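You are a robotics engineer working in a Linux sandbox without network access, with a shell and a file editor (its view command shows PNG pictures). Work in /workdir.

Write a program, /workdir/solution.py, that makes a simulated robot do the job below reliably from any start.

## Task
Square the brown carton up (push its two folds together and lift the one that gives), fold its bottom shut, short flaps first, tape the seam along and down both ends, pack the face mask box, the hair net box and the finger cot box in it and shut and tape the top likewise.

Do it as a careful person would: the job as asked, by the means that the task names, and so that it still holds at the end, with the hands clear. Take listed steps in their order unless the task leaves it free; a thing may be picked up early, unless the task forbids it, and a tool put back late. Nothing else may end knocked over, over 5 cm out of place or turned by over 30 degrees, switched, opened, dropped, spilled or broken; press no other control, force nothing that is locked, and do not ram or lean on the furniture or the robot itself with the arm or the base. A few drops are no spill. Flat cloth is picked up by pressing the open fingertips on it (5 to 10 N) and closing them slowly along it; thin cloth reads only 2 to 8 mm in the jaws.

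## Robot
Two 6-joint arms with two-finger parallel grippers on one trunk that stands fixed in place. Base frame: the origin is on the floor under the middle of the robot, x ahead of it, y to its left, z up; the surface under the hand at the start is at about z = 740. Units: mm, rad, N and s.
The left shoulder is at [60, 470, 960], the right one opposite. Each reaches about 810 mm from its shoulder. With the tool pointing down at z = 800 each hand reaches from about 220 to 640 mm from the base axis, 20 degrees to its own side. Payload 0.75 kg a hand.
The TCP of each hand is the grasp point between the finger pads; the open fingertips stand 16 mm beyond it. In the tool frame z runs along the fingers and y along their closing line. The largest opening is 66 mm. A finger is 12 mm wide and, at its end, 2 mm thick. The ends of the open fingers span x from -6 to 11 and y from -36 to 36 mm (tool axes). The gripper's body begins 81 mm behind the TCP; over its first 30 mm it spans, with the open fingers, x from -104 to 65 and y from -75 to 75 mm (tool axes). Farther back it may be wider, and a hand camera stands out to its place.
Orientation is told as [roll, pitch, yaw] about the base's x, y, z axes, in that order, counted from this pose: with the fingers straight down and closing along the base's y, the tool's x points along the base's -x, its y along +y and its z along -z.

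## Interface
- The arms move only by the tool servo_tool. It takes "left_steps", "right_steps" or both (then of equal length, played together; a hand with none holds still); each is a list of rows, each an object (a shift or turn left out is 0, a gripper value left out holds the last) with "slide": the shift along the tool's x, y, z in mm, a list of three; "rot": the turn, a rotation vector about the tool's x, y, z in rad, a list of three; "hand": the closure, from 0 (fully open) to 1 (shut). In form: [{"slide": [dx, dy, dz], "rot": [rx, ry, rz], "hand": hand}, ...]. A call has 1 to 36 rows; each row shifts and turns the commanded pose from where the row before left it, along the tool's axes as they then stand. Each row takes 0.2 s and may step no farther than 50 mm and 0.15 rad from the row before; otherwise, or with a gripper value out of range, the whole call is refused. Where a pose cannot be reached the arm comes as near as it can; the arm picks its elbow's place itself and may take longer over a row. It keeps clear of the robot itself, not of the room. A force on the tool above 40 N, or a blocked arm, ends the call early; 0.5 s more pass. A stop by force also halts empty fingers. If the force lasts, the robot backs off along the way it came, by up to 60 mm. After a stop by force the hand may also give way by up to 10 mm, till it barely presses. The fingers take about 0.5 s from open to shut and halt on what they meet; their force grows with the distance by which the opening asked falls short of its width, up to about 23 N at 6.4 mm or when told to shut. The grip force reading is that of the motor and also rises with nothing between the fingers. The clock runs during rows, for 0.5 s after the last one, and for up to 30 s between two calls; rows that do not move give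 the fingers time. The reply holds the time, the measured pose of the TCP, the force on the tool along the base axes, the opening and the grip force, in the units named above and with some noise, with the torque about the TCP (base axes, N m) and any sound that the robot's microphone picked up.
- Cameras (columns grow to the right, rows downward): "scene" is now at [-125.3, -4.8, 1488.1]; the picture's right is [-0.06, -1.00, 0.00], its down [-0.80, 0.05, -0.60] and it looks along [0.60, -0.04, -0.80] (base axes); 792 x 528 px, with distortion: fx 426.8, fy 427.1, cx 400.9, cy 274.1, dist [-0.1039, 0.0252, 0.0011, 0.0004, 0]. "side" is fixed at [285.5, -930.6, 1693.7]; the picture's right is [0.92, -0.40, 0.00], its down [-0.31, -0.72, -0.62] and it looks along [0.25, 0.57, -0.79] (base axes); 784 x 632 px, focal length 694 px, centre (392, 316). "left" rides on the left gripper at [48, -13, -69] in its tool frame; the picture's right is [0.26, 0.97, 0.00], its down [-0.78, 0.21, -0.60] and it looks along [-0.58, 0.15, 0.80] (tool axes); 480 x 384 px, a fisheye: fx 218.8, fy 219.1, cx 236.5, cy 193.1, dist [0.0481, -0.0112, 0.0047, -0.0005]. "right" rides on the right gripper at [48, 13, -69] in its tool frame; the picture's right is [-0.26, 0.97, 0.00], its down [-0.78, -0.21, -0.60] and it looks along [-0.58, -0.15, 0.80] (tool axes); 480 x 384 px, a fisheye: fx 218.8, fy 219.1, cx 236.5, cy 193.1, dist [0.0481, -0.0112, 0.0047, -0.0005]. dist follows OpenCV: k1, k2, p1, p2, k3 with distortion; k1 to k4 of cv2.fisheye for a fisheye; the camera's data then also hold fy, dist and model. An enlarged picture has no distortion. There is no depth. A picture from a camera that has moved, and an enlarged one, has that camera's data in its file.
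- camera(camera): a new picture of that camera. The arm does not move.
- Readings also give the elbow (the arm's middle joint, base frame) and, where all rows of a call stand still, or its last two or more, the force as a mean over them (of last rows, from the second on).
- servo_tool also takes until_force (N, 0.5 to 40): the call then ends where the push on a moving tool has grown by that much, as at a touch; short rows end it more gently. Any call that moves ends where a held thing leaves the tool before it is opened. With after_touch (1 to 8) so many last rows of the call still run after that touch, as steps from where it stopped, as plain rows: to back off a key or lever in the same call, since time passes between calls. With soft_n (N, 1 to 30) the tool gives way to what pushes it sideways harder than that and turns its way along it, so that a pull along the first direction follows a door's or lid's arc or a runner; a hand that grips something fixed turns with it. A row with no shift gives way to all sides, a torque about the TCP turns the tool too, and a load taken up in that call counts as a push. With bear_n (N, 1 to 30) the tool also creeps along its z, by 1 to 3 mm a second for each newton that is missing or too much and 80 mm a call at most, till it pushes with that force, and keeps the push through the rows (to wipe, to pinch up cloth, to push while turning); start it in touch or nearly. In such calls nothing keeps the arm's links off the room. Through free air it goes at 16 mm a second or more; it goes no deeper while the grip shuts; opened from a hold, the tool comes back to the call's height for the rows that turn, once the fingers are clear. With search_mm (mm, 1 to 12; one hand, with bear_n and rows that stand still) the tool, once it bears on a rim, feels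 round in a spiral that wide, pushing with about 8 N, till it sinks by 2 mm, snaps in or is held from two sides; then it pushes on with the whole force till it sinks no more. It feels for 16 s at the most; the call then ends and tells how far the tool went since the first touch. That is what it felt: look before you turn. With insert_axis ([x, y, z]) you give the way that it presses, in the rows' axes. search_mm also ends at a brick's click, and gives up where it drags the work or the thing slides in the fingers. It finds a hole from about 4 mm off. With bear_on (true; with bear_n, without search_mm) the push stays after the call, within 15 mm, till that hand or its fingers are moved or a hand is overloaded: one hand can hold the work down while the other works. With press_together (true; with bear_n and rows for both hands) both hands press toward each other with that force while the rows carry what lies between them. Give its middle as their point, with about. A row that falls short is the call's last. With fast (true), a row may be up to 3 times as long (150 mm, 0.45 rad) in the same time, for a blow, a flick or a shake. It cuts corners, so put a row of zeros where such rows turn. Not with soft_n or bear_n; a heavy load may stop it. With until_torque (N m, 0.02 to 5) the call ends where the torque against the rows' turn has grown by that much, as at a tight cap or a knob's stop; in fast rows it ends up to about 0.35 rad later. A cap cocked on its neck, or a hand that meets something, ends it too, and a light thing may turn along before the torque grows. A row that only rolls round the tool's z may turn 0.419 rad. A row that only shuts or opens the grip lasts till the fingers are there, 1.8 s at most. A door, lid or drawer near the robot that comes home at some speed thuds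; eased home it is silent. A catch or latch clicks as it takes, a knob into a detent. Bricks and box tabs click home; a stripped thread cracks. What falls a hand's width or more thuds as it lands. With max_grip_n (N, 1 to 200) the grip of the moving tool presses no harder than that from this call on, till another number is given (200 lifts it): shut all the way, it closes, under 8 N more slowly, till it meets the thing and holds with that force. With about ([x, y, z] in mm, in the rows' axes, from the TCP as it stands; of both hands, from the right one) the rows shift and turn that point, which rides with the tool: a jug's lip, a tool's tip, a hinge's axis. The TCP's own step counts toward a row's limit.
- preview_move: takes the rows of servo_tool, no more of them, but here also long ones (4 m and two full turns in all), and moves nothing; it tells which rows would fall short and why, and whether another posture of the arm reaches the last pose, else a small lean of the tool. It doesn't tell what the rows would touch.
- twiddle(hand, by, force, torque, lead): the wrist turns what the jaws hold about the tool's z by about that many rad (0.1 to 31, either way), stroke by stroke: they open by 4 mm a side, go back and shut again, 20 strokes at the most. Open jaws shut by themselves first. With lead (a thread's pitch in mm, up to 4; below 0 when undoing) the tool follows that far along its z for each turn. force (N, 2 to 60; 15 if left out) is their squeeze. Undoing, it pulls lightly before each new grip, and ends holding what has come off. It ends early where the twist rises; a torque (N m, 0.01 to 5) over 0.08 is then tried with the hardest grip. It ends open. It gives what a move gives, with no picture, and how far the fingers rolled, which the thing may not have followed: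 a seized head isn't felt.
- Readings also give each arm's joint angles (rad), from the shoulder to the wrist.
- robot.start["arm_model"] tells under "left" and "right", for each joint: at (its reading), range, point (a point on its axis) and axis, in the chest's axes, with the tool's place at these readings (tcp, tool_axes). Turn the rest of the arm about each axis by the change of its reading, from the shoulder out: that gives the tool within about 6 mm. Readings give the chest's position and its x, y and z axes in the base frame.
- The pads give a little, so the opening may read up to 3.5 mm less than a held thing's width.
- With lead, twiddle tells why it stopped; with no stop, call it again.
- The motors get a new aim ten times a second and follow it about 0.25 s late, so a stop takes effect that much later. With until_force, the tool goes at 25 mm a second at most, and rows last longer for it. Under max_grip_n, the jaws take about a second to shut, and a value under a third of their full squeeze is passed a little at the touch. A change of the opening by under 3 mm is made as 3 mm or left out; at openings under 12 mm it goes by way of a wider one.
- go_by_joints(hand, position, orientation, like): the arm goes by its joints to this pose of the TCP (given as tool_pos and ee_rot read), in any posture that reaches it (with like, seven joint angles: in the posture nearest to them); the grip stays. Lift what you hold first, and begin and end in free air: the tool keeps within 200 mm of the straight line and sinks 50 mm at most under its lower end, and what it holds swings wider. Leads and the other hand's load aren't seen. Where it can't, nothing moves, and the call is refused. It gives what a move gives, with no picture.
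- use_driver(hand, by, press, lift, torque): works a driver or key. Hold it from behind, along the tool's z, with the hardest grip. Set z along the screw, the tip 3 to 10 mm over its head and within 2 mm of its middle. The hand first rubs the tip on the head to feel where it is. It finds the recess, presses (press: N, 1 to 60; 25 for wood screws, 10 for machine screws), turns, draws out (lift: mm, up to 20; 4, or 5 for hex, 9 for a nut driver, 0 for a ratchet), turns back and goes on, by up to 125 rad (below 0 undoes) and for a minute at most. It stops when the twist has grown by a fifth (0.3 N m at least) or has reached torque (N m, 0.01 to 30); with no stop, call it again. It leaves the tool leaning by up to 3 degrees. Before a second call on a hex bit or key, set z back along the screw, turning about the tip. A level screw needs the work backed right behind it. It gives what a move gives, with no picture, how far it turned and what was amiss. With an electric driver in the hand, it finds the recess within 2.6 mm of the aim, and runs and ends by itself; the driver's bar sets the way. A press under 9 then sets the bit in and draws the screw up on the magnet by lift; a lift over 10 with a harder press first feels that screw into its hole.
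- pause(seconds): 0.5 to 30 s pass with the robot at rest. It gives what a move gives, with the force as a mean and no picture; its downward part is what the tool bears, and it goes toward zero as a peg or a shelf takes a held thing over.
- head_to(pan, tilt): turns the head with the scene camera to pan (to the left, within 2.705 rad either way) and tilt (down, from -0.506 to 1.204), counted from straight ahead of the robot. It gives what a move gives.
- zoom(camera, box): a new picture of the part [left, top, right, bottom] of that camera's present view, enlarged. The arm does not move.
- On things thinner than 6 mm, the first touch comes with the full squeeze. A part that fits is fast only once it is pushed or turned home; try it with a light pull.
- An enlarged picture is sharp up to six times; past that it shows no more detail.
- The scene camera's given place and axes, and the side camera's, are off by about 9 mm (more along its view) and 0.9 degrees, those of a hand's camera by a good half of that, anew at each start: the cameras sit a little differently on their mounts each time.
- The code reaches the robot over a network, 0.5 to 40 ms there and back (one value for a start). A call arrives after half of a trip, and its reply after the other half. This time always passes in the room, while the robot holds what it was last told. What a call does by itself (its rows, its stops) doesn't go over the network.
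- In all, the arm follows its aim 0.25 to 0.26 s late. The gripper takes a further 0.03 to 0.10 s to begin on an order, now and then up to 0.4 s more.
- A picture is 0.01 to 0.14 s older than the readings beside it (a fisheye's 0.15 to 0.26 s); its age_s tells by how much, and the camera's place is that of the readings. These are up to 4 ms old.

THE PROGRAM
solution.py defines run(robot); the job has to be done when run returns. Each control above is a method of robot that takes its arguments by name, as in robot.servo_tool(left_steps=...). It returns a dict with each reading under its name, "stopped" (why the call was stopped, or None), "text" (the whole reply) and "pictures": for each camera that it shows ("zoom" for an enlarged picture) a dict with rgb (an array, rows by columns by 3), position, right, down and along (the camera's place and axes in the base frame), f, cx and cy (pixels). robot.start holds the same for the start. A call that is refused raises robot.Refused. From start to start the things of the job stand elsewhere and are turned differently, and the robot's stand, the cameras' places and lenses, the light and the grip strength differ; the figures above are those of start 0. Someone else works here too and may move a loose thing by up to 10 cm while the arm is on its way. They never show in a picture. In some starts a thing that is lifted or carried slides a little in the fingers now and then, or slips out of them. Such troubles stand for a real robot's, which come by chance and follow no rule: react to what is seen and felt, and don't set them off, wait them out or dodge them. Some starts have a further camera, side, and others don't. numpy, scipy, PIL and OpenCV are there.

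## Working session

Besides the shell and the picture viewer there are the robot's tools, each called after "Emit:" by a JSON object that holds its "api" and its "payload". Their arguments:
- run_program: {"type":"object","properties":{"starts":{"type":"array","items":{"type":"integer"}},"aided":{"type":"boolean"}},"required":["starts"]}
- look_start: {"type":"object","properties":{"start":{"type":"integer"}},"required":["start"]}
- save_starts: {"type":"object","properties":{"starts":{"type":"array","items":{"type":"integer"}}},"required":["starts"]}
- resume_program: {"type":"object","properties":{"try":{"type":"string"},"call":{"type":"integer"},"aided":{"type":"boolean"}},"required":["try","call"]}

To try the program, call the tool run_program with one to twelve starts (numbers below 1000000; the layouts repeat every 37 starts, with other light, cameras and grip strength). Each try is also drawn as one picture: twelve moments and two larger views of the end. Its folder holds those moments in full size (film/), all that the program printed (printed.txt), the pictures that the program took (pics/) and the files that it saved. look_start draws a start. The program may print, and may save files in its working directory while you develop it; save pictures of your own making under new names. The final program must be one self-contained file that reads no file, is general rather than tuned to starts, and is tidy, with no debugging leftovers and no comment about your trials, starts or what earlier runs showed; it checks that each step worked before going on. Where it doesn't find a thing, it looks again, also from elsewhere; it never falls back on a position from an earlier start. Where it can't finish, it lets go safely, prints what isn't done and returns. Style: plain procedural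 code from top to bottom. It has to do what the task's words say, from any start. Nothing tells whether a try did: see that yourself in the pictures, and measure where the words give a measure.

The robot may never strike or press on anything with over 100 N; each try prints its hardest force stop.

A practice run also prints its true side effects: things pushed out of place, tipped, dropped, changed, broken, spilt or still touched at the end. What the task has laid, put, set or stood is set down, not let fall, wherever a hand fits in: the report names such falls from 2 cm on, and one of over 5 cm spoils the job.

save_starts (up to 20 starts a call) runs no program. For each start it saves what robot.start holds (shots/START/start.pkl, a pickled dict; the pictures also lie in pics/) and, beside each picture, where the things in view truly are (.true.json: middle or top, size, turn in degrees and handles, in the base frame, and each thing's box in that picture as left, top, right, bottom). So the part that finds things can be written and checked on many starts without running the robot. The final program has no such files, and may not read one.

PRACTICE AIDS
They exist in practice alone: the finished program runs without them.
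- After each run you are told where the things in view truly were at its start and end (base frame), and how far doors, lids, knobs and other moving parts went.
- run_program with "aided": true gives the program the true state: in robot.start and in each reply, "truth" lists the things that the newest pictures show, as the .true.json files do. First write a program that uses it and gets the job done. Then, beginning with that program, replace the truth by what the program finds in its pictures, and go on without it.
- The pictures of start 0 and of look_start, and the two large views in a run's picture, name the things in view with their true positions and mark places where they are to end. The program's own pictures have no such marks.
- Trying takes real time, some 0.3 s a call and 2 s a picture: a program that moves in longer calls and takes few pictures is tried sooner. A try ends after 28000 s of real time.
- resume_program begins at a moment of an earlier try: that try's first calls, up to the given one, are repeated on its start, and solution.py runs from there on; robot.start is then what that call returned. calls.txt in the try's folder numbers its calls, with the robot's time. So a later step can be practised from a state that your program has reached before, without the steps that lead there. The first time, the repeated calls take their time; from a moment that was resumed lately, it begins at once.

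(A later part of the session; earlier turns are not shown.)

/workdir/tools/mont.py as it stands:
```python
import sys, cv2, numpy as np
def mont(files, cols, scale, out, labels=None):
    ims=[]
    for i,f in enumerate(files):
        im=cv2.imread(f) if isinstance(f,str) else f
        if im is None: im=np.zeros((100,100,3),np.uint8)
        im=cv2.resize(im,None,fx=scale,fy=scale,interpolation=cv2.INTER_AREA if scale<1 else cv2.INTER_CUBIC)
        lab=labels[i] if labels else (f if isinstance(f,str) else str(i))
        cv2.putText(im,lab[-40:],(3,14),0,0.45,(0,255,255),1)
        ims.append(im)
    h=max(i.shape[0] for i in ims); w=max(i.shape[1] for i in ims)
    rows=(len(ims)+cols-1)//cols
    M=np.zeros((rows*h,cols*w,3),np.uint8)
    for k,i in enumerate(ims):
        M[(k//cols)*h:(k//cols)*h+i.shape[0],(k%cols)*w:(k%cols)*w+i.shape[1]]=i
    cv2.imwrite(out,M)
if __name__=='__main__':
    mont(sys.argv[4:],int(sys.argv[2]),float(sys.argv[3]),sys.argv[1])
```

View /workdir/view/m.png

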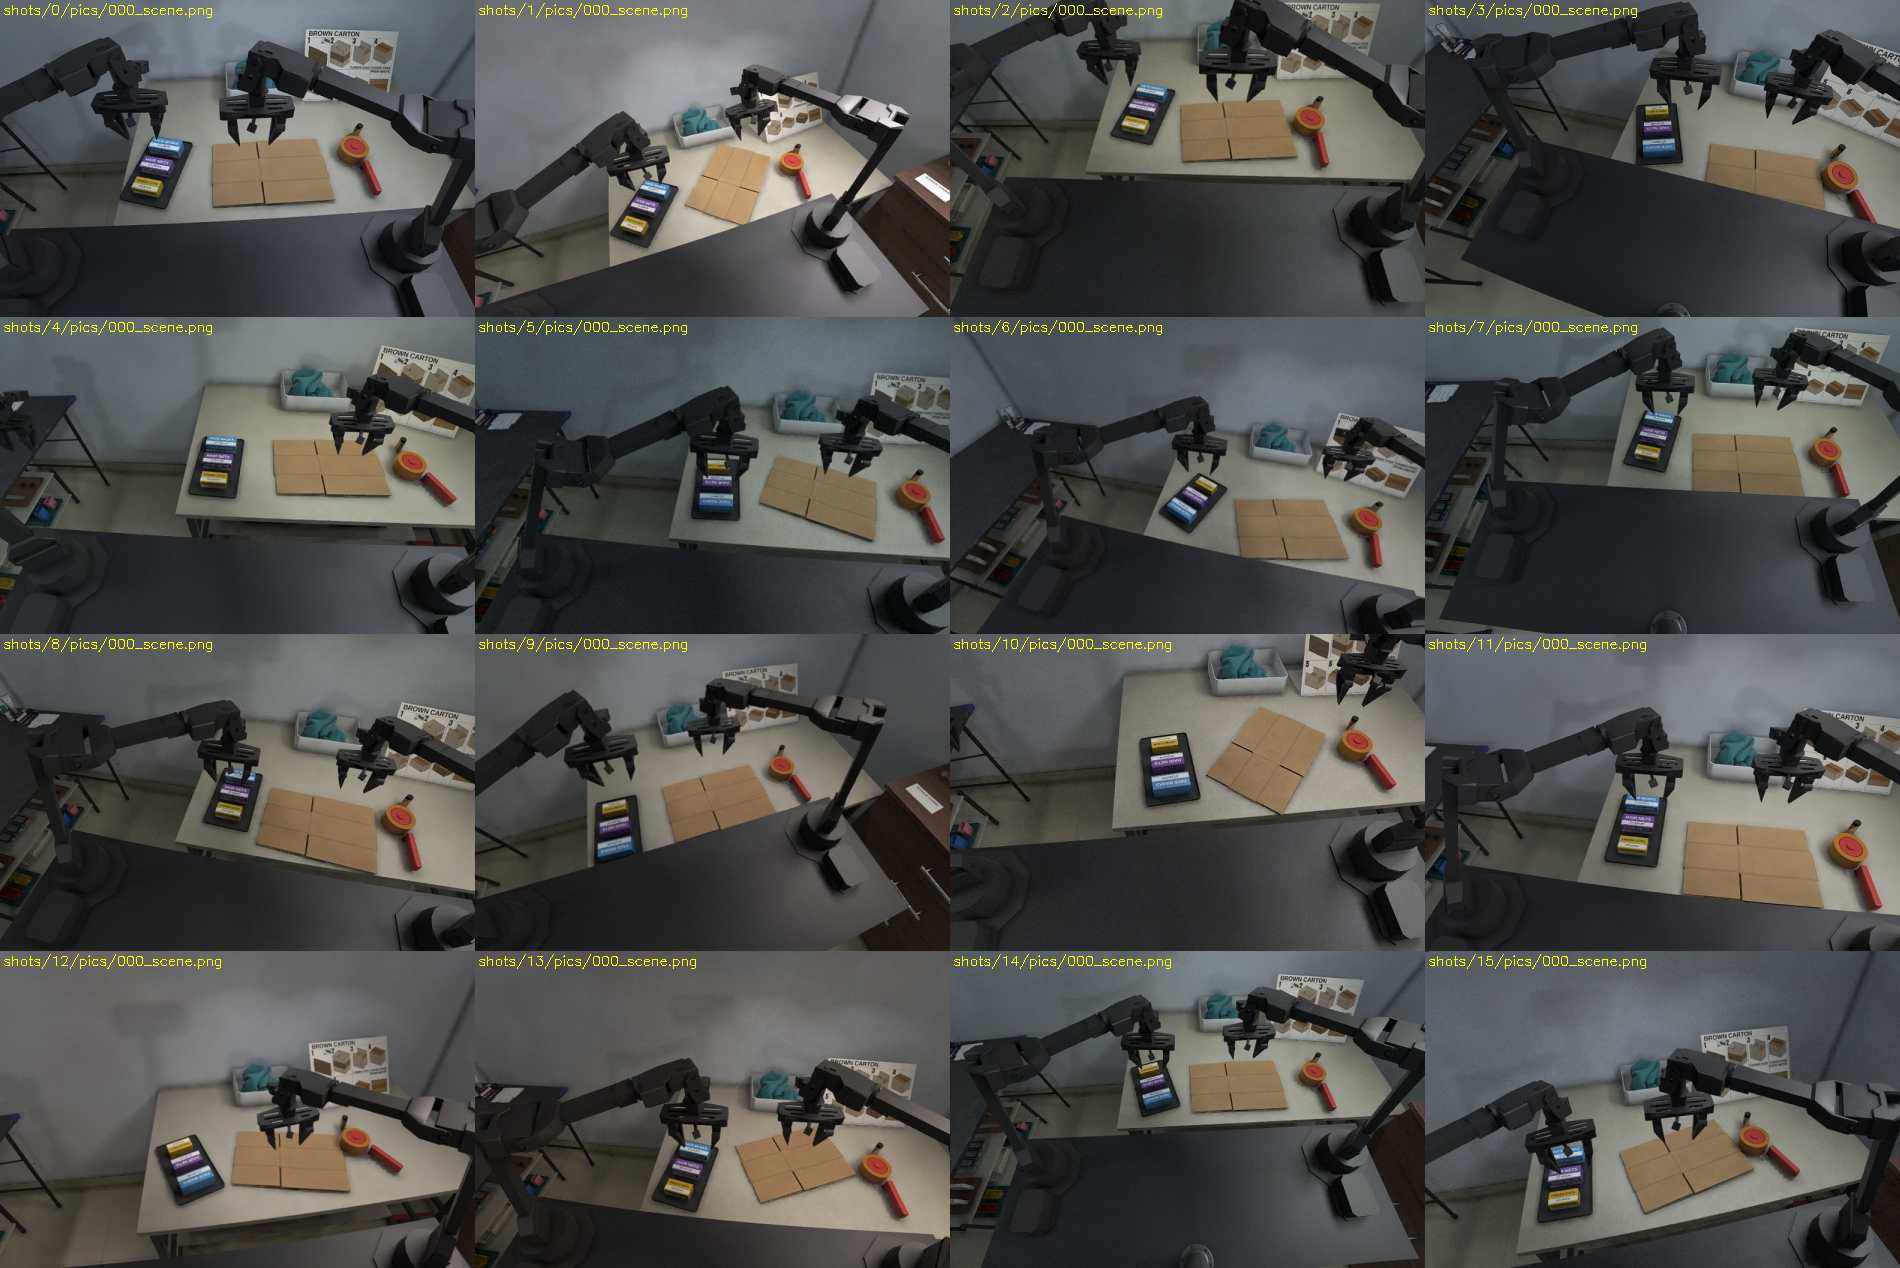

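```bash
cd /workdir; python3 tools/mont.py view/m.png 5 0.5 $(for i in $(seq 16 36); do echo shots/$i/pics/000_scene.png; done)
python3 - <<'E'
import json,pickle,os
for i in range(37):
    s=pickle.load(open(f'shots/{i}/start.pkl','rb'))
    th={}
    for c in s['pictures']:
        for t in json.load(open(f'shots/{i}/pics/000_{c}.true.json'))['things']: th[t['name']]=t
    for n in th:
        if not('carton' in n or 'box' in n or 'tray' in n): print(i,{k:v for k,v in th[n].items() if k!='box'})
for i in range(0,37,4):
    s=pickle.load(open(f'shots/{i}/start.pkl','rb'))
    print(i,s['chest position'],s['chest axes'],s['arm_model']['left']['point'][:2],s['arm_model']['right']['point'][:2],s['pictures']['scene']['position'],s['pictures']['scene']['f'],s['head pan, tilt'], s['left_tool_pos'], s['right_tool_pos'])
E
cat > solution.py <<'E'
def run(robot):
    r=robot.zoom(camera='side',box=[510,190,784,560])
    r=robot.zoom(camera='side',box=[240,380,480,560])
    r=robot.zoom(camera='side',box=[160,200,420,450])
    r=robot.zoom(camera='scene',box=[540,200,660,340])
    print(r['text'])
    print({k:v for k,v in r['pictures']['zoom'].items() if k!='rgb'}, r['pictures']['zoom']['rgb'].shape)
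    print(dir(robot))
    print(robot.start.get('truth'))
E
```

```text
1 {'name': 'red tape gun', 'centre': [376.0, -584.0, 769.0], 'size': [307.0, 125.0, 58.0], 'yaw': -19.0, 'tilt': 0, 'foot_top_z': [740.0, 798.0], 'handles': [[282.0, -571.0, 769.0]]}
3 {'name': 'red tape gun', 'centre': [320.0, -487.0, 769.0], 'size': [307.0, 125.0, 58.0], 'yaw': 25.0, 'tilt': 0, 'foot_top_z': [740.0, 798.0], 'handles': [[243.0, -542.0, 769.0]]}
4 {'name': 'red tape gun', 'centre': [506.0, -617.0, 769.0], 'size': [307.0, 125.0, 58.0], 'yaw': 26.0, 'tilt': 0, 'foot_top_z': [740.0, 798.0], 'handles': [[429.0, -674.0, 769.0]]}
6 {'name': 'red tape gun', 'centre': [423.0, -578.0, 769.0], 'size': [307.0, 125.0, 58.0], 'yaw': -11.0, 'tilt': 0, 'foot_top_z': [740.0, 798.0], 'handles': [[328.0, -577.0, 769.0]]}
8 {'name': 'red tape gun', 'centre': [437.0, -490.0, 769.0], 'size': [307.0, 125.0, 58.0], 'yaw': 0.0, 'tilt': 0, 'foot_top_z': [740.0, 798.0], 'handles': [[343.0, -508.0, 769.0]]}
9 {'name': 'red tape gun', 'centre': [373.0, -550.0, 769.0], 'size': [307.0, 125.0, 58.0], 'yaw': 0.0, 'tilt': 0, 'foot_top_z': [740.0, 798.0], 'handles': [[279.0, -567.0, 769.0]]}
10 {'name': 'red tape gun', 'centre': [448.0, -650.0, 769.0], 'size': [307.0, 125.0, 58.0], 'yaw': 9.0, 'tilt': 0, 'foot_top_z': [740.0, 798.0], 'handles': [[358.0, -681.0, 769.0]]}
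16 {'name': 'red tape gun', 'centre': [427.0, -616.0, 769.0], 'size': [307.0, 125.0, 58.0], 'yaw': 10.0, 'tilt': 0, 'foot_top_z': [740.0, 798.0], 'handles': [[338.0, -649.0, 769.0]]}
17 {'name': 'red tape gun', 'centre': [418.0, -667.0, 769.0], 'size': [307.0, 125.0, 58.0], 'yaw': 20.0, 'tilt': 0, 'foot_top_z': [740.0, 798.0], 'handles': [[335.0, -715.0, 769.0]]}
18 {'name': 'red tape gun', 'centre': [450.0, -474.0, 769.0], 'size': [307.0, 125.0, 58.0], 'yaw': 6.0, 'tilt': 0, 'foot_top_z': [740.0, 798.0], 'handles': [[359.0, -502.0, 769.0]]}
20 {'name': 'red tape gun', 'centre': [373.0, -550.0, 769.0], 'size': [307.0, 125.0, 58.0], 'yaw': 0.0, 'tilt': 0, 'foot_top_z': [740.0, 798.0], 'handles': [[279.0, -567.0, 769.0]]}
23 {'name': 'red tape gun', 'centre': [454.0, -550.0, 769.0], 'size': [307.0, 125.0, 58.0], 'yaw': 8.0, 'tilt': 0, 'foot_top_z': [740.0, 798.0], 'handles': [[364.0, -581.0, 769.0]]}
24 {'name': 'red tape gun', 'centre': [398.0, -526.0, 769.0], 'size': [307.0, 125.0, 58.0], 'yaw': 22.0, 'tilt': 0, 'foot_top_z': [740.0, 798.0], 'handles': [[318.0, -577.0, 769.0]]}
26 {'name': 'red tape gun', 'centre': [395.0, -500.0, 769.0], 'size': [307.0, 125.0, 58.0], 'yaw': -11.0, 'tilt': 0, 'foot_top_z': [740.0, 798.0], 'handles': [[299.0, -500.0, 769.0]]}
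32 {'name': 'red tape gun', 'centre': [350.0, -552.0, 769.0], 'size': [307.0, 125.0, 58.0], 'yaw': -6.0, 'tilt': 0, 'foot_top_z': [740.0, 798.0], 'handles': [[255.0, -559.0, 769.0]]}
33 {'name': 'red tape gun', 'centre': [523.0, -600.0, 769.0], 'size': [307.0, 125.0, 58.0], 'yaw': 0.0, 'tilt': 0, 'foot_top_z': [740.0, 798.0], 'handles': [[429.0, -617.0, 769.0]]}
36 {'name': 'red tape gun', 'centre': [373.0, -600.0, 769.0], 'size': [307.0, 125.0, 58.0], 'yaw': 0.0, 'tilt': 0, 'foot_top_z': [740.0, 798.0], 'handles': [[279.0, -617.0, 769.0]]}
36 {'name': 'teal t-shirt', 'centre': [814.0, -257.0, 788.0], 'corners': [[877.0, -182.0, 805.0], [724.0, -186.0, 747.0], [750.0, -405.0, 751.0], [899.0, -358.0, 746.0]], 'top_z': 888.0, 'own_corners': [[720.0, -266.0, 749.0], [824.0, -238.0, 746.0], [733.0, -386.0, 756.0], [745.0, -198.0, 745.0]], 'lies_open': 0.12, 'neck': [924.0, -290.0, 749.0]}
36 {'name': 'laundry tub', 'centre': [822.0, -280.0, 782.0], 'size': [300.0, 214.0, 85.0], 'yaw': -90.0, 'tilt': 0, 'foot_top_z': [740.0, 825.0]}
0 [-0.1, -0.0, 960.1] [[1.0, 0.0, 0.0], [0.0, 1.0, 0.0], [0.0, 0.0, 1.0]] [[60.0, 470.0, -48.0], [60.0, 470.0, 0.0]] [[60.0, -470.0, -48.1], [60.0, -470.0, 0.0]] [-125.3   -4.8 1488.1] 426.8 [-0.059, 0.923] [305.5, 179.5, 1061.8] [276.6, -84.2, 1055.7]
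4 [0.0, 0.0, 960.2] [[1.0, 0.0, 0.0], [0.0, 1.0, 0.0], [0.0, 0.0, 1.0]] [[60.0, 470.0, -48.0], [60.0, 470.0, 0.0]] [[60.0, -470.0, -48.1], [60.0, -470.0, 0.0]] [-126.1    3.8 1487. ] 444.3 [0.047, 0.937] [359.0, 672.6, 983.7] [374.9, -264.2, 996.1]
8 [0.0, -0.1, 960.1] [[1.0, 0.0, 0.0], [0.0, 1.0, 0.0], [0.0, 0.0, 1.0]] [[60.0, 470.0, -48.0], [60.0, 470.0, 0.0]] [[60.0, -470.0, -48.1], [60.0, -470.0, 0.0]] [-123.8   15.8 1491.6] 415.8 [0.188, 0.881] [333.2, 118.7, 1011.0] [401.2, -232.3, 983.2]
12 [-0.2, -0.0, 960.1] [[1.0, 0.0, 0.0], [0.0, 1.0, 0.0], [0.0, 0.0, 1.0]] [[60.0, 470.0, -48.1], [60.0, 470.0, 0.0]] [[60.0, -470.0, -48.0], [60.0, -470.0, 0.0]] [-111.7  -11.7 1510.6] 457.0 [-0.122, 0.672] [360.0, 671.3, 984.5] [366.8, -199.3, 1001.6]
16 [0.2, 0.1, 960.0] [[1.0, 0.0, 0.0], [0.0, 1.0, 0.0], [0.0, 0.0, 1.0]] [[60.0, 470.0, -48.0], [60.0, 470.0, 0.0]] [[60.0, -470.0, -48.1], [60.0, -470.0, 0.0]] [-129.1   -2.7 1483.6] 426.6 [-0.035, 0.979] [284.0, 53.3, 1054.7] [401.2, -340.3, 1066.5]
20 [-0.0, 0.1, 959.9] [[1.0, 0.0, 0.0], [0.0, 1.0, 0.0], [0.0, 0.0, 1.0]] [[60.0, 470.0, -48.0], [60.0, 470.0, 0.0]] [[60.0, -470.0, -48.1], [60.0, -470.0, 0.0]] [-132.6   -6.6 1480.2] 441.2 [-0.087, 1.025] [274.5, 92.5, 1066.1] [357.3, -215.4, 999.1]
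24 [0.2, -0.1, 960.0] [[1.0, 0.0, 0.0], [0.0, 1.0, 0.0], [0.0, 0.0, 1.0]] [[60.0, 470.0, -48.1], [60.0, 470.0, 0.0]] [[60.0, -470.0, -48.0], [60.0, -470.0, 0.0]] [-129.1  -25.8 1488.2] 455.4 [-0.319, 0.922] [282.4, 63.5, 1049.9] [436.8, -289.3, 1021.1]
28 [-0.2, 0.1, 959.7] [[1.0, 0.0, 0.0], [0.0, 1.0, 0.0], [0.0, 0.0, 1.0]] [[60.0, 470.0, -48.0], [60.0, 470.0, 0.0]] [[60.0, -470.0, -48.1], [60.0, -470.0, 0.0]] [-123.4   18.1 1492.8] 456.3 [0.213, 0.867] [328.6, 714.0, 1042.7] [274.6, -90.8, 1050.9]
32 [0.1, 0.2, 960.0] [[1.0, 0.0, 0.0], [0.0, 1.0, 0.0], [0.0, 0.0, 1.0]] [[60.0, 470.0, -48.1], [60.0, 470.0, 0.0]] [[60.0, -470.0, -48.0], [60.0, -470.0, 0.0]] [-135.1   -2.7 1477.5] 388.1 [-0.038, 1.061] [349.5, 48.9, 1013.8] [349.0, -230.8, 1077.7]
36 [-0.1, -0.1, 960.0] [[1.0, 0.0, 0.0], [0.0, 1.0, 0.0], [0.0, 0.0, 1.0]] [[60.0, 470.0, -48.1], [60.0, 470.0, 0.0]] [[60.0, -470.0, -48.0], [60.0, -470.0, 0.0]] [-138.3  -14.7 1475.9] 380.4 [-0.211, 1.084] [284.4, 53.1, 1057.4] [461.7, -371.9, 978.3]
```

View /workdir/view/m.png

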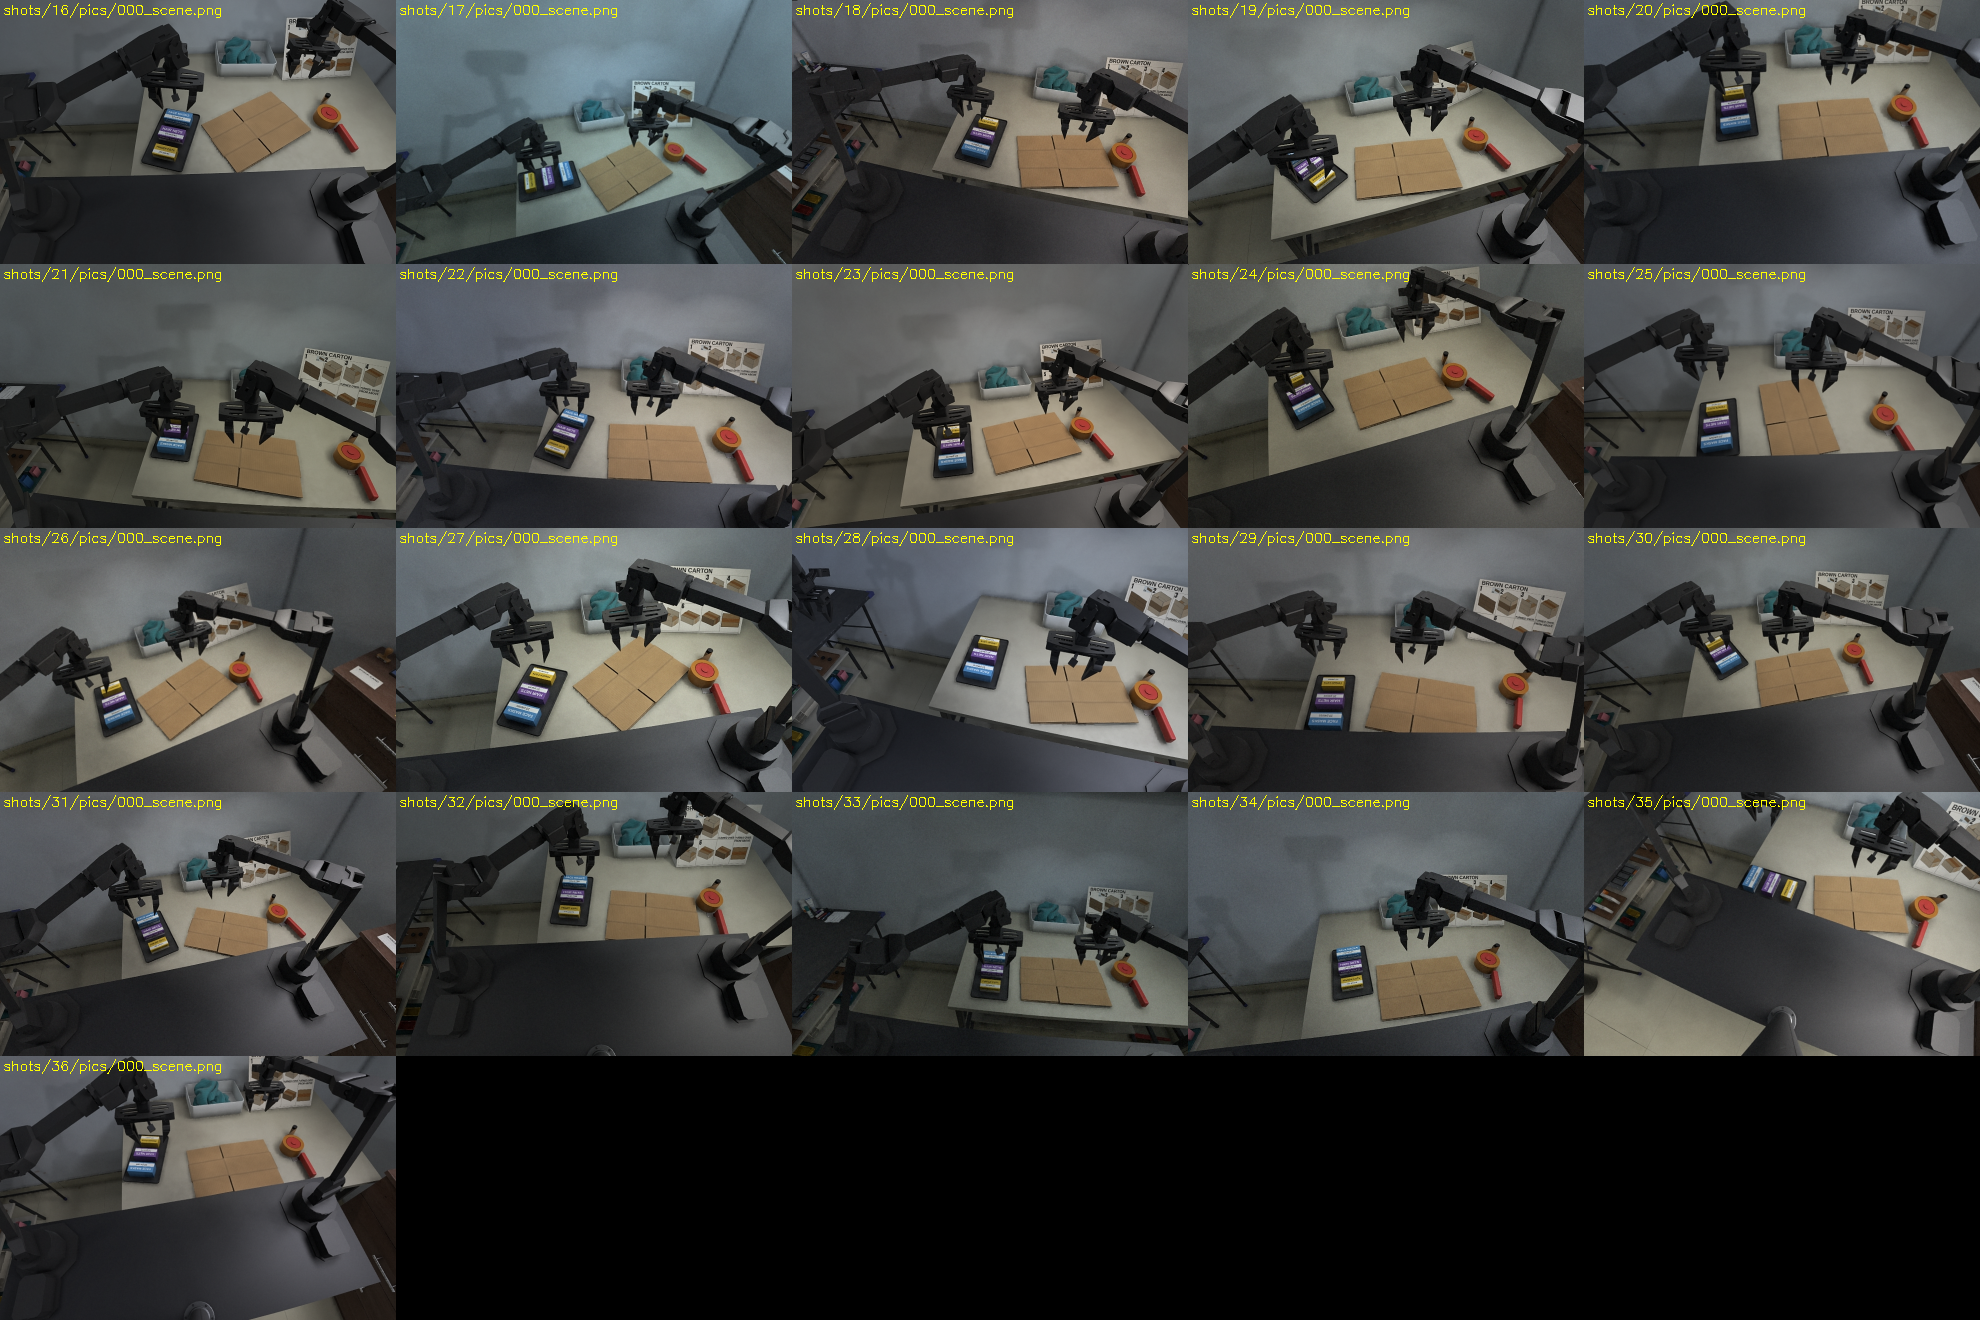

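Emit:
{"api": "run_program", "payload": {"starts": [0], "aided": true}}

```text
start 0: the program ran to its end; ended at 0 s after 4 calls; force stops 0; side effects: none; picture: runs/003_start0/film.png
truly, at the start (base frame, mm): face mask box middle [514.0, 204.0, 765.0], turned -106.0 degrees; brown carton inside top [358.0, -85.0, 828.0], turned -90.0 degrees; hair net box middle [429.0, 228.0, 763.0], turned -106.0 degrees; finger cot box middle [346.0, 251.0, 761.0], turned -106.0 degrees; brown carton left bottom flap middle [313.0, -50.0, 749.0], turned to 0.0 degrees (shut 90.0, open 0.0); brown carton front bottom flap middle [309.0, -85.0, 742.0], turned to 0.0 degrees (shut 90.0, open 0.0); brown carton left wall middle [403.0, -50.0, 749.0], turned to 2.0 degrees (shut 90.0, open 0.0); order tray middle [429.0, 228.0, 745.0], turned -106.0 degrees; brown carton back bottom flap middle [309.0, -255.0, 752.0], turned to 0.0 degrees (shut 90.0, open 0.0); brown carton back wall middle [403.0, -255.0, 752.0], turned to 178.0 degrees (shut 90.0, open 0.0); brown carton right bottom flap middle [313.0, -290.0, 745.0], turned to -0.0 degrees (shut 90.0, open 0.0); brown carton left top flap middle [493.0, -50.0, 749.0], turned to 0.0 degrees (shut 90.0, open 0.0); brown carton front top flap middle [497.0, -85.0, 742.0], turned to 0.0 degrees (shut 90.0, open 0.0); brown carton right wall middle [403.0, -290.0, 745.0], turned to 2.0 degrees (shut 90.0, open 0.0); brown carton back top flap middle [497.0, -255.0, 752.0], turned to 0.0 degrees (shut 90.0, open 0.0); brown carton right top flap middle [493.0, -290.0, 745.0], turned to -0.0 degrees (shut 90.0, open 0.0)
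truly, at the end (base frame, mm): face mask box middle [514.0, 204.0, 765.0], turned -106.0 degrees; brown carton inside top [358.0, -85.0, 828.0], turned -90.0 degrees; hair net box middle [429.0, 228.0, 763.0], turned -106.0 degrees; finger cot box middle [346.0, 251.0, 761.0], turned -106.0 degrees; brown carton left bottom flap middle [313.0, -50.0, 749.0], turned to 0.0 degrees (shut 90.0, open 0.0); brown carton front bottom flap middle [309.0, -85.0, 742.0], turned to 0.0 degrees (shut 90.0, open 0.0); brown carton left wall middle [403.0, -50.0, 749.0], turned to 2.0 degrees (shut 90.0, open 0.0); order tray middle [429.0, 228.0, 745.0], turned -106.0 degrees; brown carton back bottom flap middle [309.0, -255.0, 752.0], turned to 0.0 degrees (shut 90.0, open 0.0); brown carton back wall middle [403.0, -255.0, 752.0], turned to 178.0 degrees (shut 90.0, open 0.0); brown carton right bottom flap middle [313.0, -290.0, 745.0], turned to -0.0 degrees (shut 90.0, open 0.0); brown carton left top flap middle [493.0, -50.0, 749.0], turned to 0.0 degrees (shut 90.0, open 0.0); brown carton front top flap middle [497.0, -85.0, 742.0], turned to 0.0 degrees (shut 90.0, open 0.0); brown carton right wall middle [403.0, -290.0, 745.0], turned to 2.0 degrees (shut 90.0, open 0.0); brown carton back top flap middle [497.0, -255.0, 752.0], turned to 0.0 degrees (shut 90.0, open 0.0); brown carton right top flap middle [493.0, -290.0, 745.0], turned to -0.0 degrees (shut 90.0, open 0.0)
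truly, parts that move: brown carton left bottom flap turns from 90 (shut) to 0 (open) degrees: 0 at the start, 0 to 0 on the way, 0 at the end; brown carton front bottom flap turns from 90 (shut) to 0 (open) degrees: 0 at the start, 0 to 0 on the way, 0 at the end; brown carton left wall turns from 90 (shut) to 0 (open) degrees: 2 at the start, 2 to 2 on the way, 2 at the end; brown carton back bottom flap turns from 90 (shut) to 0 (open) degrees: 0 at the start, 0 to 0 on the way, 0 at the end; brown carton back wall turns from 90 (shut) to 0 (open) degrees: 178 at the start, 178 to 178 on the way, 178 at the end; brown carton right bottom flap turns from 90 (shut) to 0 (open) degrees: -0 at the start, -0 to -0 on the way, -0 at the end; brown carton left top flap turns from 90 (shut) to 0 (open) degrees: 0 at the start, 0 to 0 on the way, 0 at the end; brown carton front top flap turns from 90 (shut) to 0 (open) degrees: 0 at the start, 0 to 0 on the way, 0 at the end
carton left bottom flap', 'centre': [313.0, -50.0, 749.0], 'handles': [[278.0, -77.0, 750.0]], 'moves': 'turns', 'axis': [0.0, -1.0, 0.03], 'pivot': [356.0, -50.0, 749.0], 'now': 0.0, 'shut_open': [90.0, 0.0]}, {'name': 'brown carton front bottom flap', 'centre': [309.0, -85.0, 742.0], 'handles': [[274.0, -46.0, 742.0]], 'moves': 'turns', 'axis': [0.0, 1.0, 0.0], 'pivot': [352.0, -85.0, 742.0], 'now': 0.0, 'shut_open': [90.0, 0.0]}, {'name': 'brown carton left wall', 'centre': [403.0, -50.0, 749.0], 'moves': 'turns', 'axis': [-1.0, 0.0, 0.0], 'pivot': [403.0, -135.0, 750.0], 'now': 2.0, 'shut_open': [90.0, 0.0]}, {'name': 'order tray', 'centre': [429.0, 228.0, 745.0], 'size': [170.0, 290.0, 11.0], 'yaw': -106.0, 'tilt': 0, 'foot_top_z': [740.0, 751.0]}, {'name': 'brown carton back bottom flap', 'centre':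 [309.0, -255.0, 752.0], 'handles': [[274.0, -294.0, 752.0]], 'moves': 'turns', 'axis': [0.0, -1.0, 0.0], 'pivot': [352.0, -255.0, 752.0], 'now': 0.0, 'shut_open': [90.0, 0.0]}, {'name': 'brown carton back wall', 'centre': [403.0, -255.0, 752.0], 'moves': 'turns', 'axis': [-1.0, 0.0, 0.0], 'pivot': [403.0, -375.0, 750.0], 'now': 178.0, 'shut_open': [90.0, 0.0]}, {'name': 'brown carton right bottom flap', 'centre': [313.0, -290.0, 745.0], 'handles': [[278.0, -263.0, 744.0]], 'moves': 'turns', 'axis': [0.0, 1.0, -0.03], 'pivot': [356.0, -290.0, 745.0], 'now': -0.0, 'shut_open': [90.0, 0.0]}, {'name': 'brown carton left top flap', 'centre': [493.0, -50.0, 749.0], 'handles': [[528.0, -50.0, 749.0]], 'moves': 'turns', 'axis': [0.0, 1.0, -0.03], 'pivot': [450.0, -50.0, 749.0], 'now': 0.0, 'shut_open': [90.0, 0.0]}, {'name': 'brown carton front top flap', 'centre': [497.0, -85.0, 742.0], 'handles': [[532.0, -85.0, 742.0]], 'moves': 'turns', 'axis': [0.0, -1.0, 0.0], 'pivot': [454.0, -85.0, 742.0], 'now': 0.0, 'shut_open': [90.0, 0.0]}, {'name': 'brown carton right wall', 'centre': [403.0, -290.0, 745.0], 'moves': 'turns', 'axis': [-1.0, 0.0, 0.0], 'pivot': [403.0, -205.0, 743.0], 'now': 2.0, 'shut_open': [90.0, 0.0]}, {'name': 'brown carton back top flap', 'centre': [497.0, -255.0, 752.0], 'handles': [[532.0, -255.0, 752.0]], 'moves': 'turns', 'axis': [0.0, 1.0, 0.0], 'pivot': [454.0, -255.0, 752.0], 'now': 0.0, 'shut_open': [90.0, 0.0]}, {'name': 'brown carton right top flap', 'centre': [493.0, -290.0, 745.0], 'handles': [[528.0, -290.0, 745.0]], 'moves': 'turns', 'axis': [0.0, -1.0, 0.03], 'pivot': [450.0, -290.0, 745.0], 'now': -0.0, 'shut_open': [90.0, 0.0]}]
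```

```bash
cd /workdir; ls -R runs/003_start0; cut -c1-600 runs/003_start0/printed.txt | head -40; cat runs/003_start0/calls.txt
```

```text
runs/003_start0:
calls.txt
film
film.png
pics
printed.txt
solution.py

runs/003_start0/film:
00_0s.png
01_0s.png
02_0s.png
03_0s.png
04_0s.png
05_0s.png
06_0s.png
07_0s.png
08_0s.png
09_0s.png
10_0s.png
11_0s.png

runs/003_start0/pics:
000_left.json
000_left.png
000_right.json
000_right.png
000_scene.json
000_scene.png
000_side.json
000_side.png
001_zoom.json
001_zoom.png
002_zoom.json
002_zoom.png
003_zoom.json
003_zoom.png
004_zoom.json
004_zoom.png
3.60 times; it has an f, cx and cy of its own
{'position': array([-125.3,   -4.8, 1488.1]), 'right': array([-0.0586, -0.9983,  0.    ]), 'down': array([-0.7964,  0.0467, -0.6029]), 'along': array([ 0.6019, -0.0353, -0.7978]), 'f': 1535.1, 'cx': -342.1, 'cy': 278.1, 'age_s': 0.028} (524, 792, 3)
['Refused', '__class__', '__delattr__', '__dict__', '__dir__', '__doc__', '__eq__', '__firstlineno__', '__format__', '__ge__', '__getattr__', '__getattribute__', '__getstate__', '__gt__', '__hash__', '__init__', '__init_subclass__', '__le__', '__lt__', '__module__', '__ne__', '__new__', '__reduce__', '__reduce_ex__', '__repr__', '__setattr__', '__sizeof__', '__static_attributes__', '__str__', '__subclasshook__', '__weakref__', '_answer', '_n', 'start']
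[{'name': 'face mask box', 'centre': [514.0, 204.0, 765.0], 'size': [115.0, 52.0, 42.0], 'yaw': -106.0, 'tilt': 0, 'foot_top_z': [744.0, 786.0]}, {'name': 'brown carton inside', 'top': [358.0, -85.0, 828.0], 'size': [228.0, 158.0], 'yaw': -90.0}, {'name': 'hair net box', 'centre': [429.0, 228.0, 763.0], 'size': [105.0, 50.0, 38.0], 'yaw': -106.0, 'tilt': 0, 'foot_top_z': [744.0, 782.0]}, {'name': 'finger cot box', 'centre': [346.0, 251.0, 761.0], 'size': [90.0, 46.0, 34.0], 'yaw': -106.0, 'tilt': 0, 'foot_top_z': [744.0, 778.0]}, {'name': 'brown carton left bottom flap', 'centre': [313.0, -50.
1 0.1 s zoom
2 0.1 s zoom
3 0.1 s zoom
4 0.1 s zoom
```

View /workdir/runs/003_start0/pics/001_zoom.png

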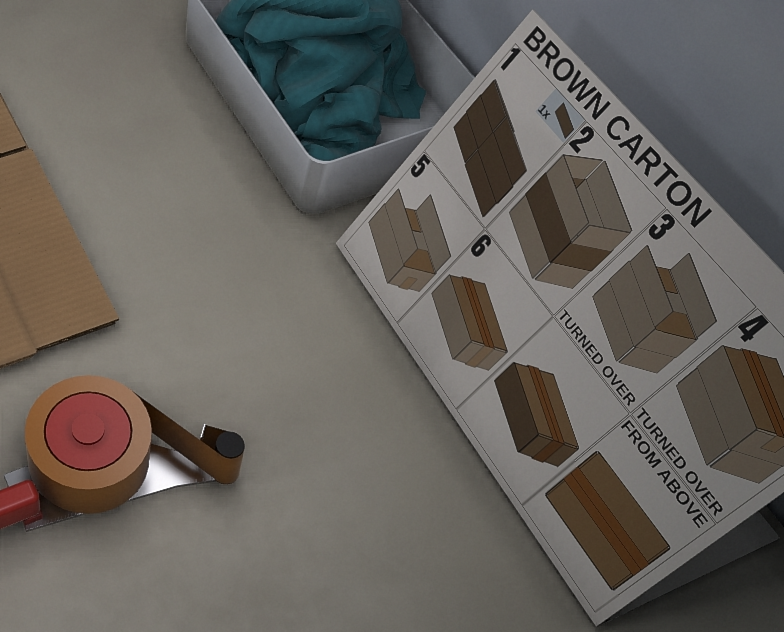

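View /workdir/runs/003_start0/pics/002_zoom.png

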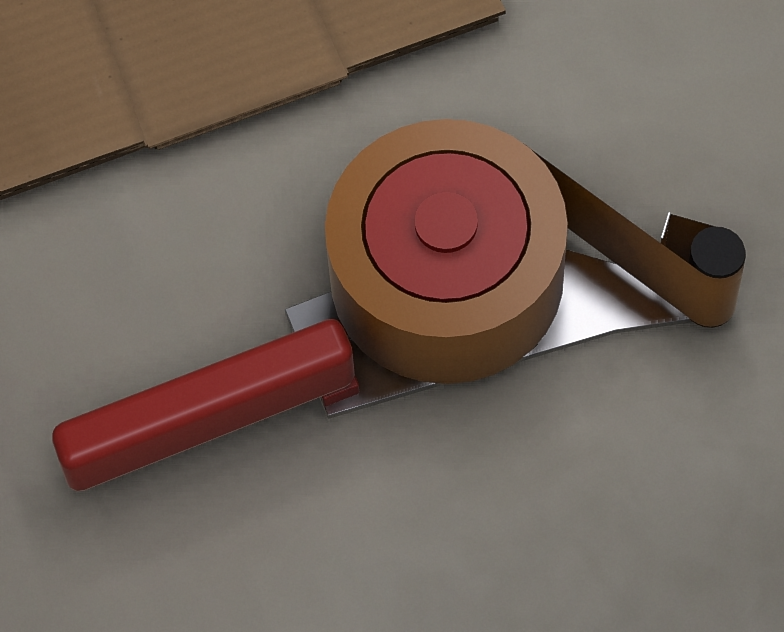

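View /workdir/runs/003_start0/pics/003_zoom.png

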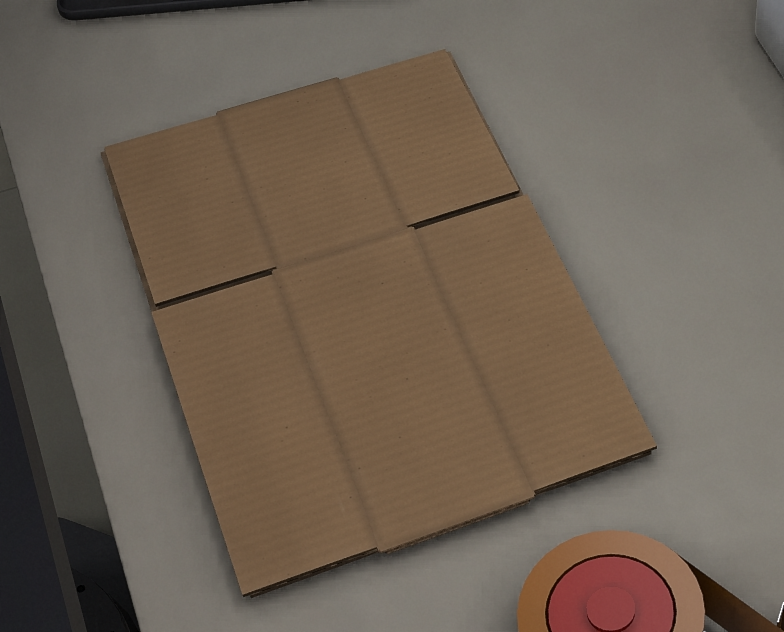

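View /workdir/runs/003_start0/film.png

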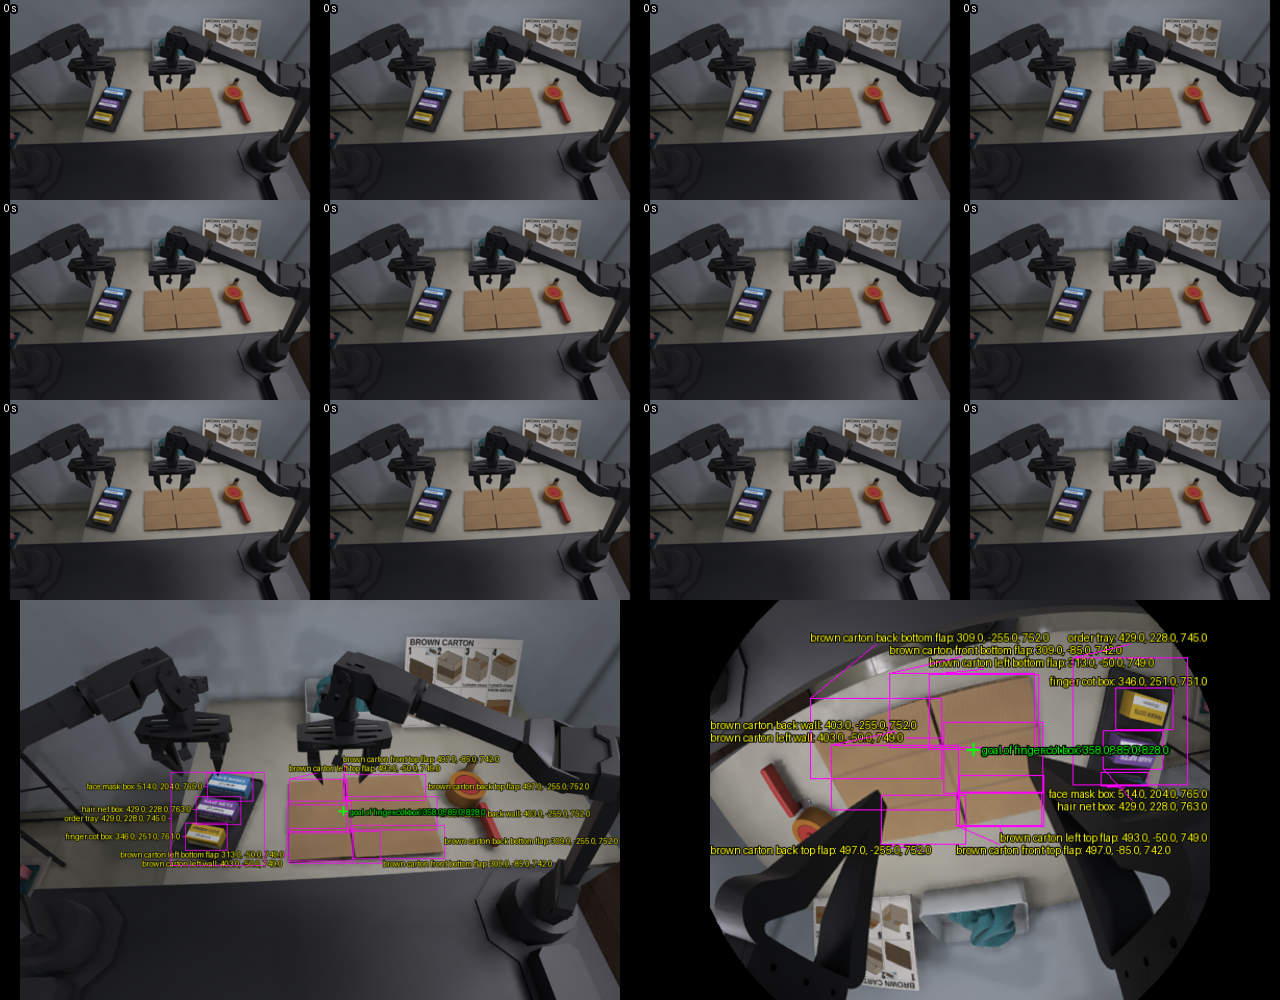

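```bash
cd /workdir; pip list 2>/dev/null | head -50; mkdir -p dev
cat > solution.py <<'E'
import numpy as np, time
def show(r,tag):
    print(tag, r['t'], r['right_tool_pos'], r['right_ee_rot'], r['right_wrist_force'], r['right_joint angles'], r['stopped'], list(r.get('pictures',{})))
def run(robot):
    show(robot.start,'start')
    t=time.time()
    r=robot.servo_tool(right_steps=[{'slide':[0,0,0]}]); show(r,'zero'); print(r['text']); print(time.time()-t, list(r)); t=time.time()
    r=robot.servo_tool(right_steps=[{'slide':[0,0,0]}]); show(r,'zero')
    r=robot.servo_tool(right_steps=[{'slide':[-20,-40,0]}]*5); show(r,'x+100,y-200'); print(time.time()-t); t=time.time()
    r=robot.servo_tool(right_steps=[{'slide':[0,0,0]}]*3); show(r,'zero')
    r=robot.servo_tool(right_steps=[{'slide':[0,0,0]}]*3); show(r,'zero')
    for i in range(4):
        r=robot.servo_tool(right_steps=[{'slide':[0,0,2]}]); show(r,'z-2')
    for i in range(4):
        r=robot.servo_tool(right_steps=[{'slide':[0,0,-2]}]); show(r,'z+2')
    r=robot.servo_tool(right_steps=[{'slide':[20,40,0]}]*5); show(r,'back')
    r=robot.pause(seconds=1); show(r,'pause'); print(time.time()-t); t=time.time()
    r=robot.preview_move(right_steps=[{'slide':[-400,0,0]},{'slide':[-400,0,0]}]); print(r)
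    r=robot.head_to(pan=-0.3,tilt=0.9); show(r,'head'); print(time.time()-t); t=time.time()
E
```

```text
(no output)
```

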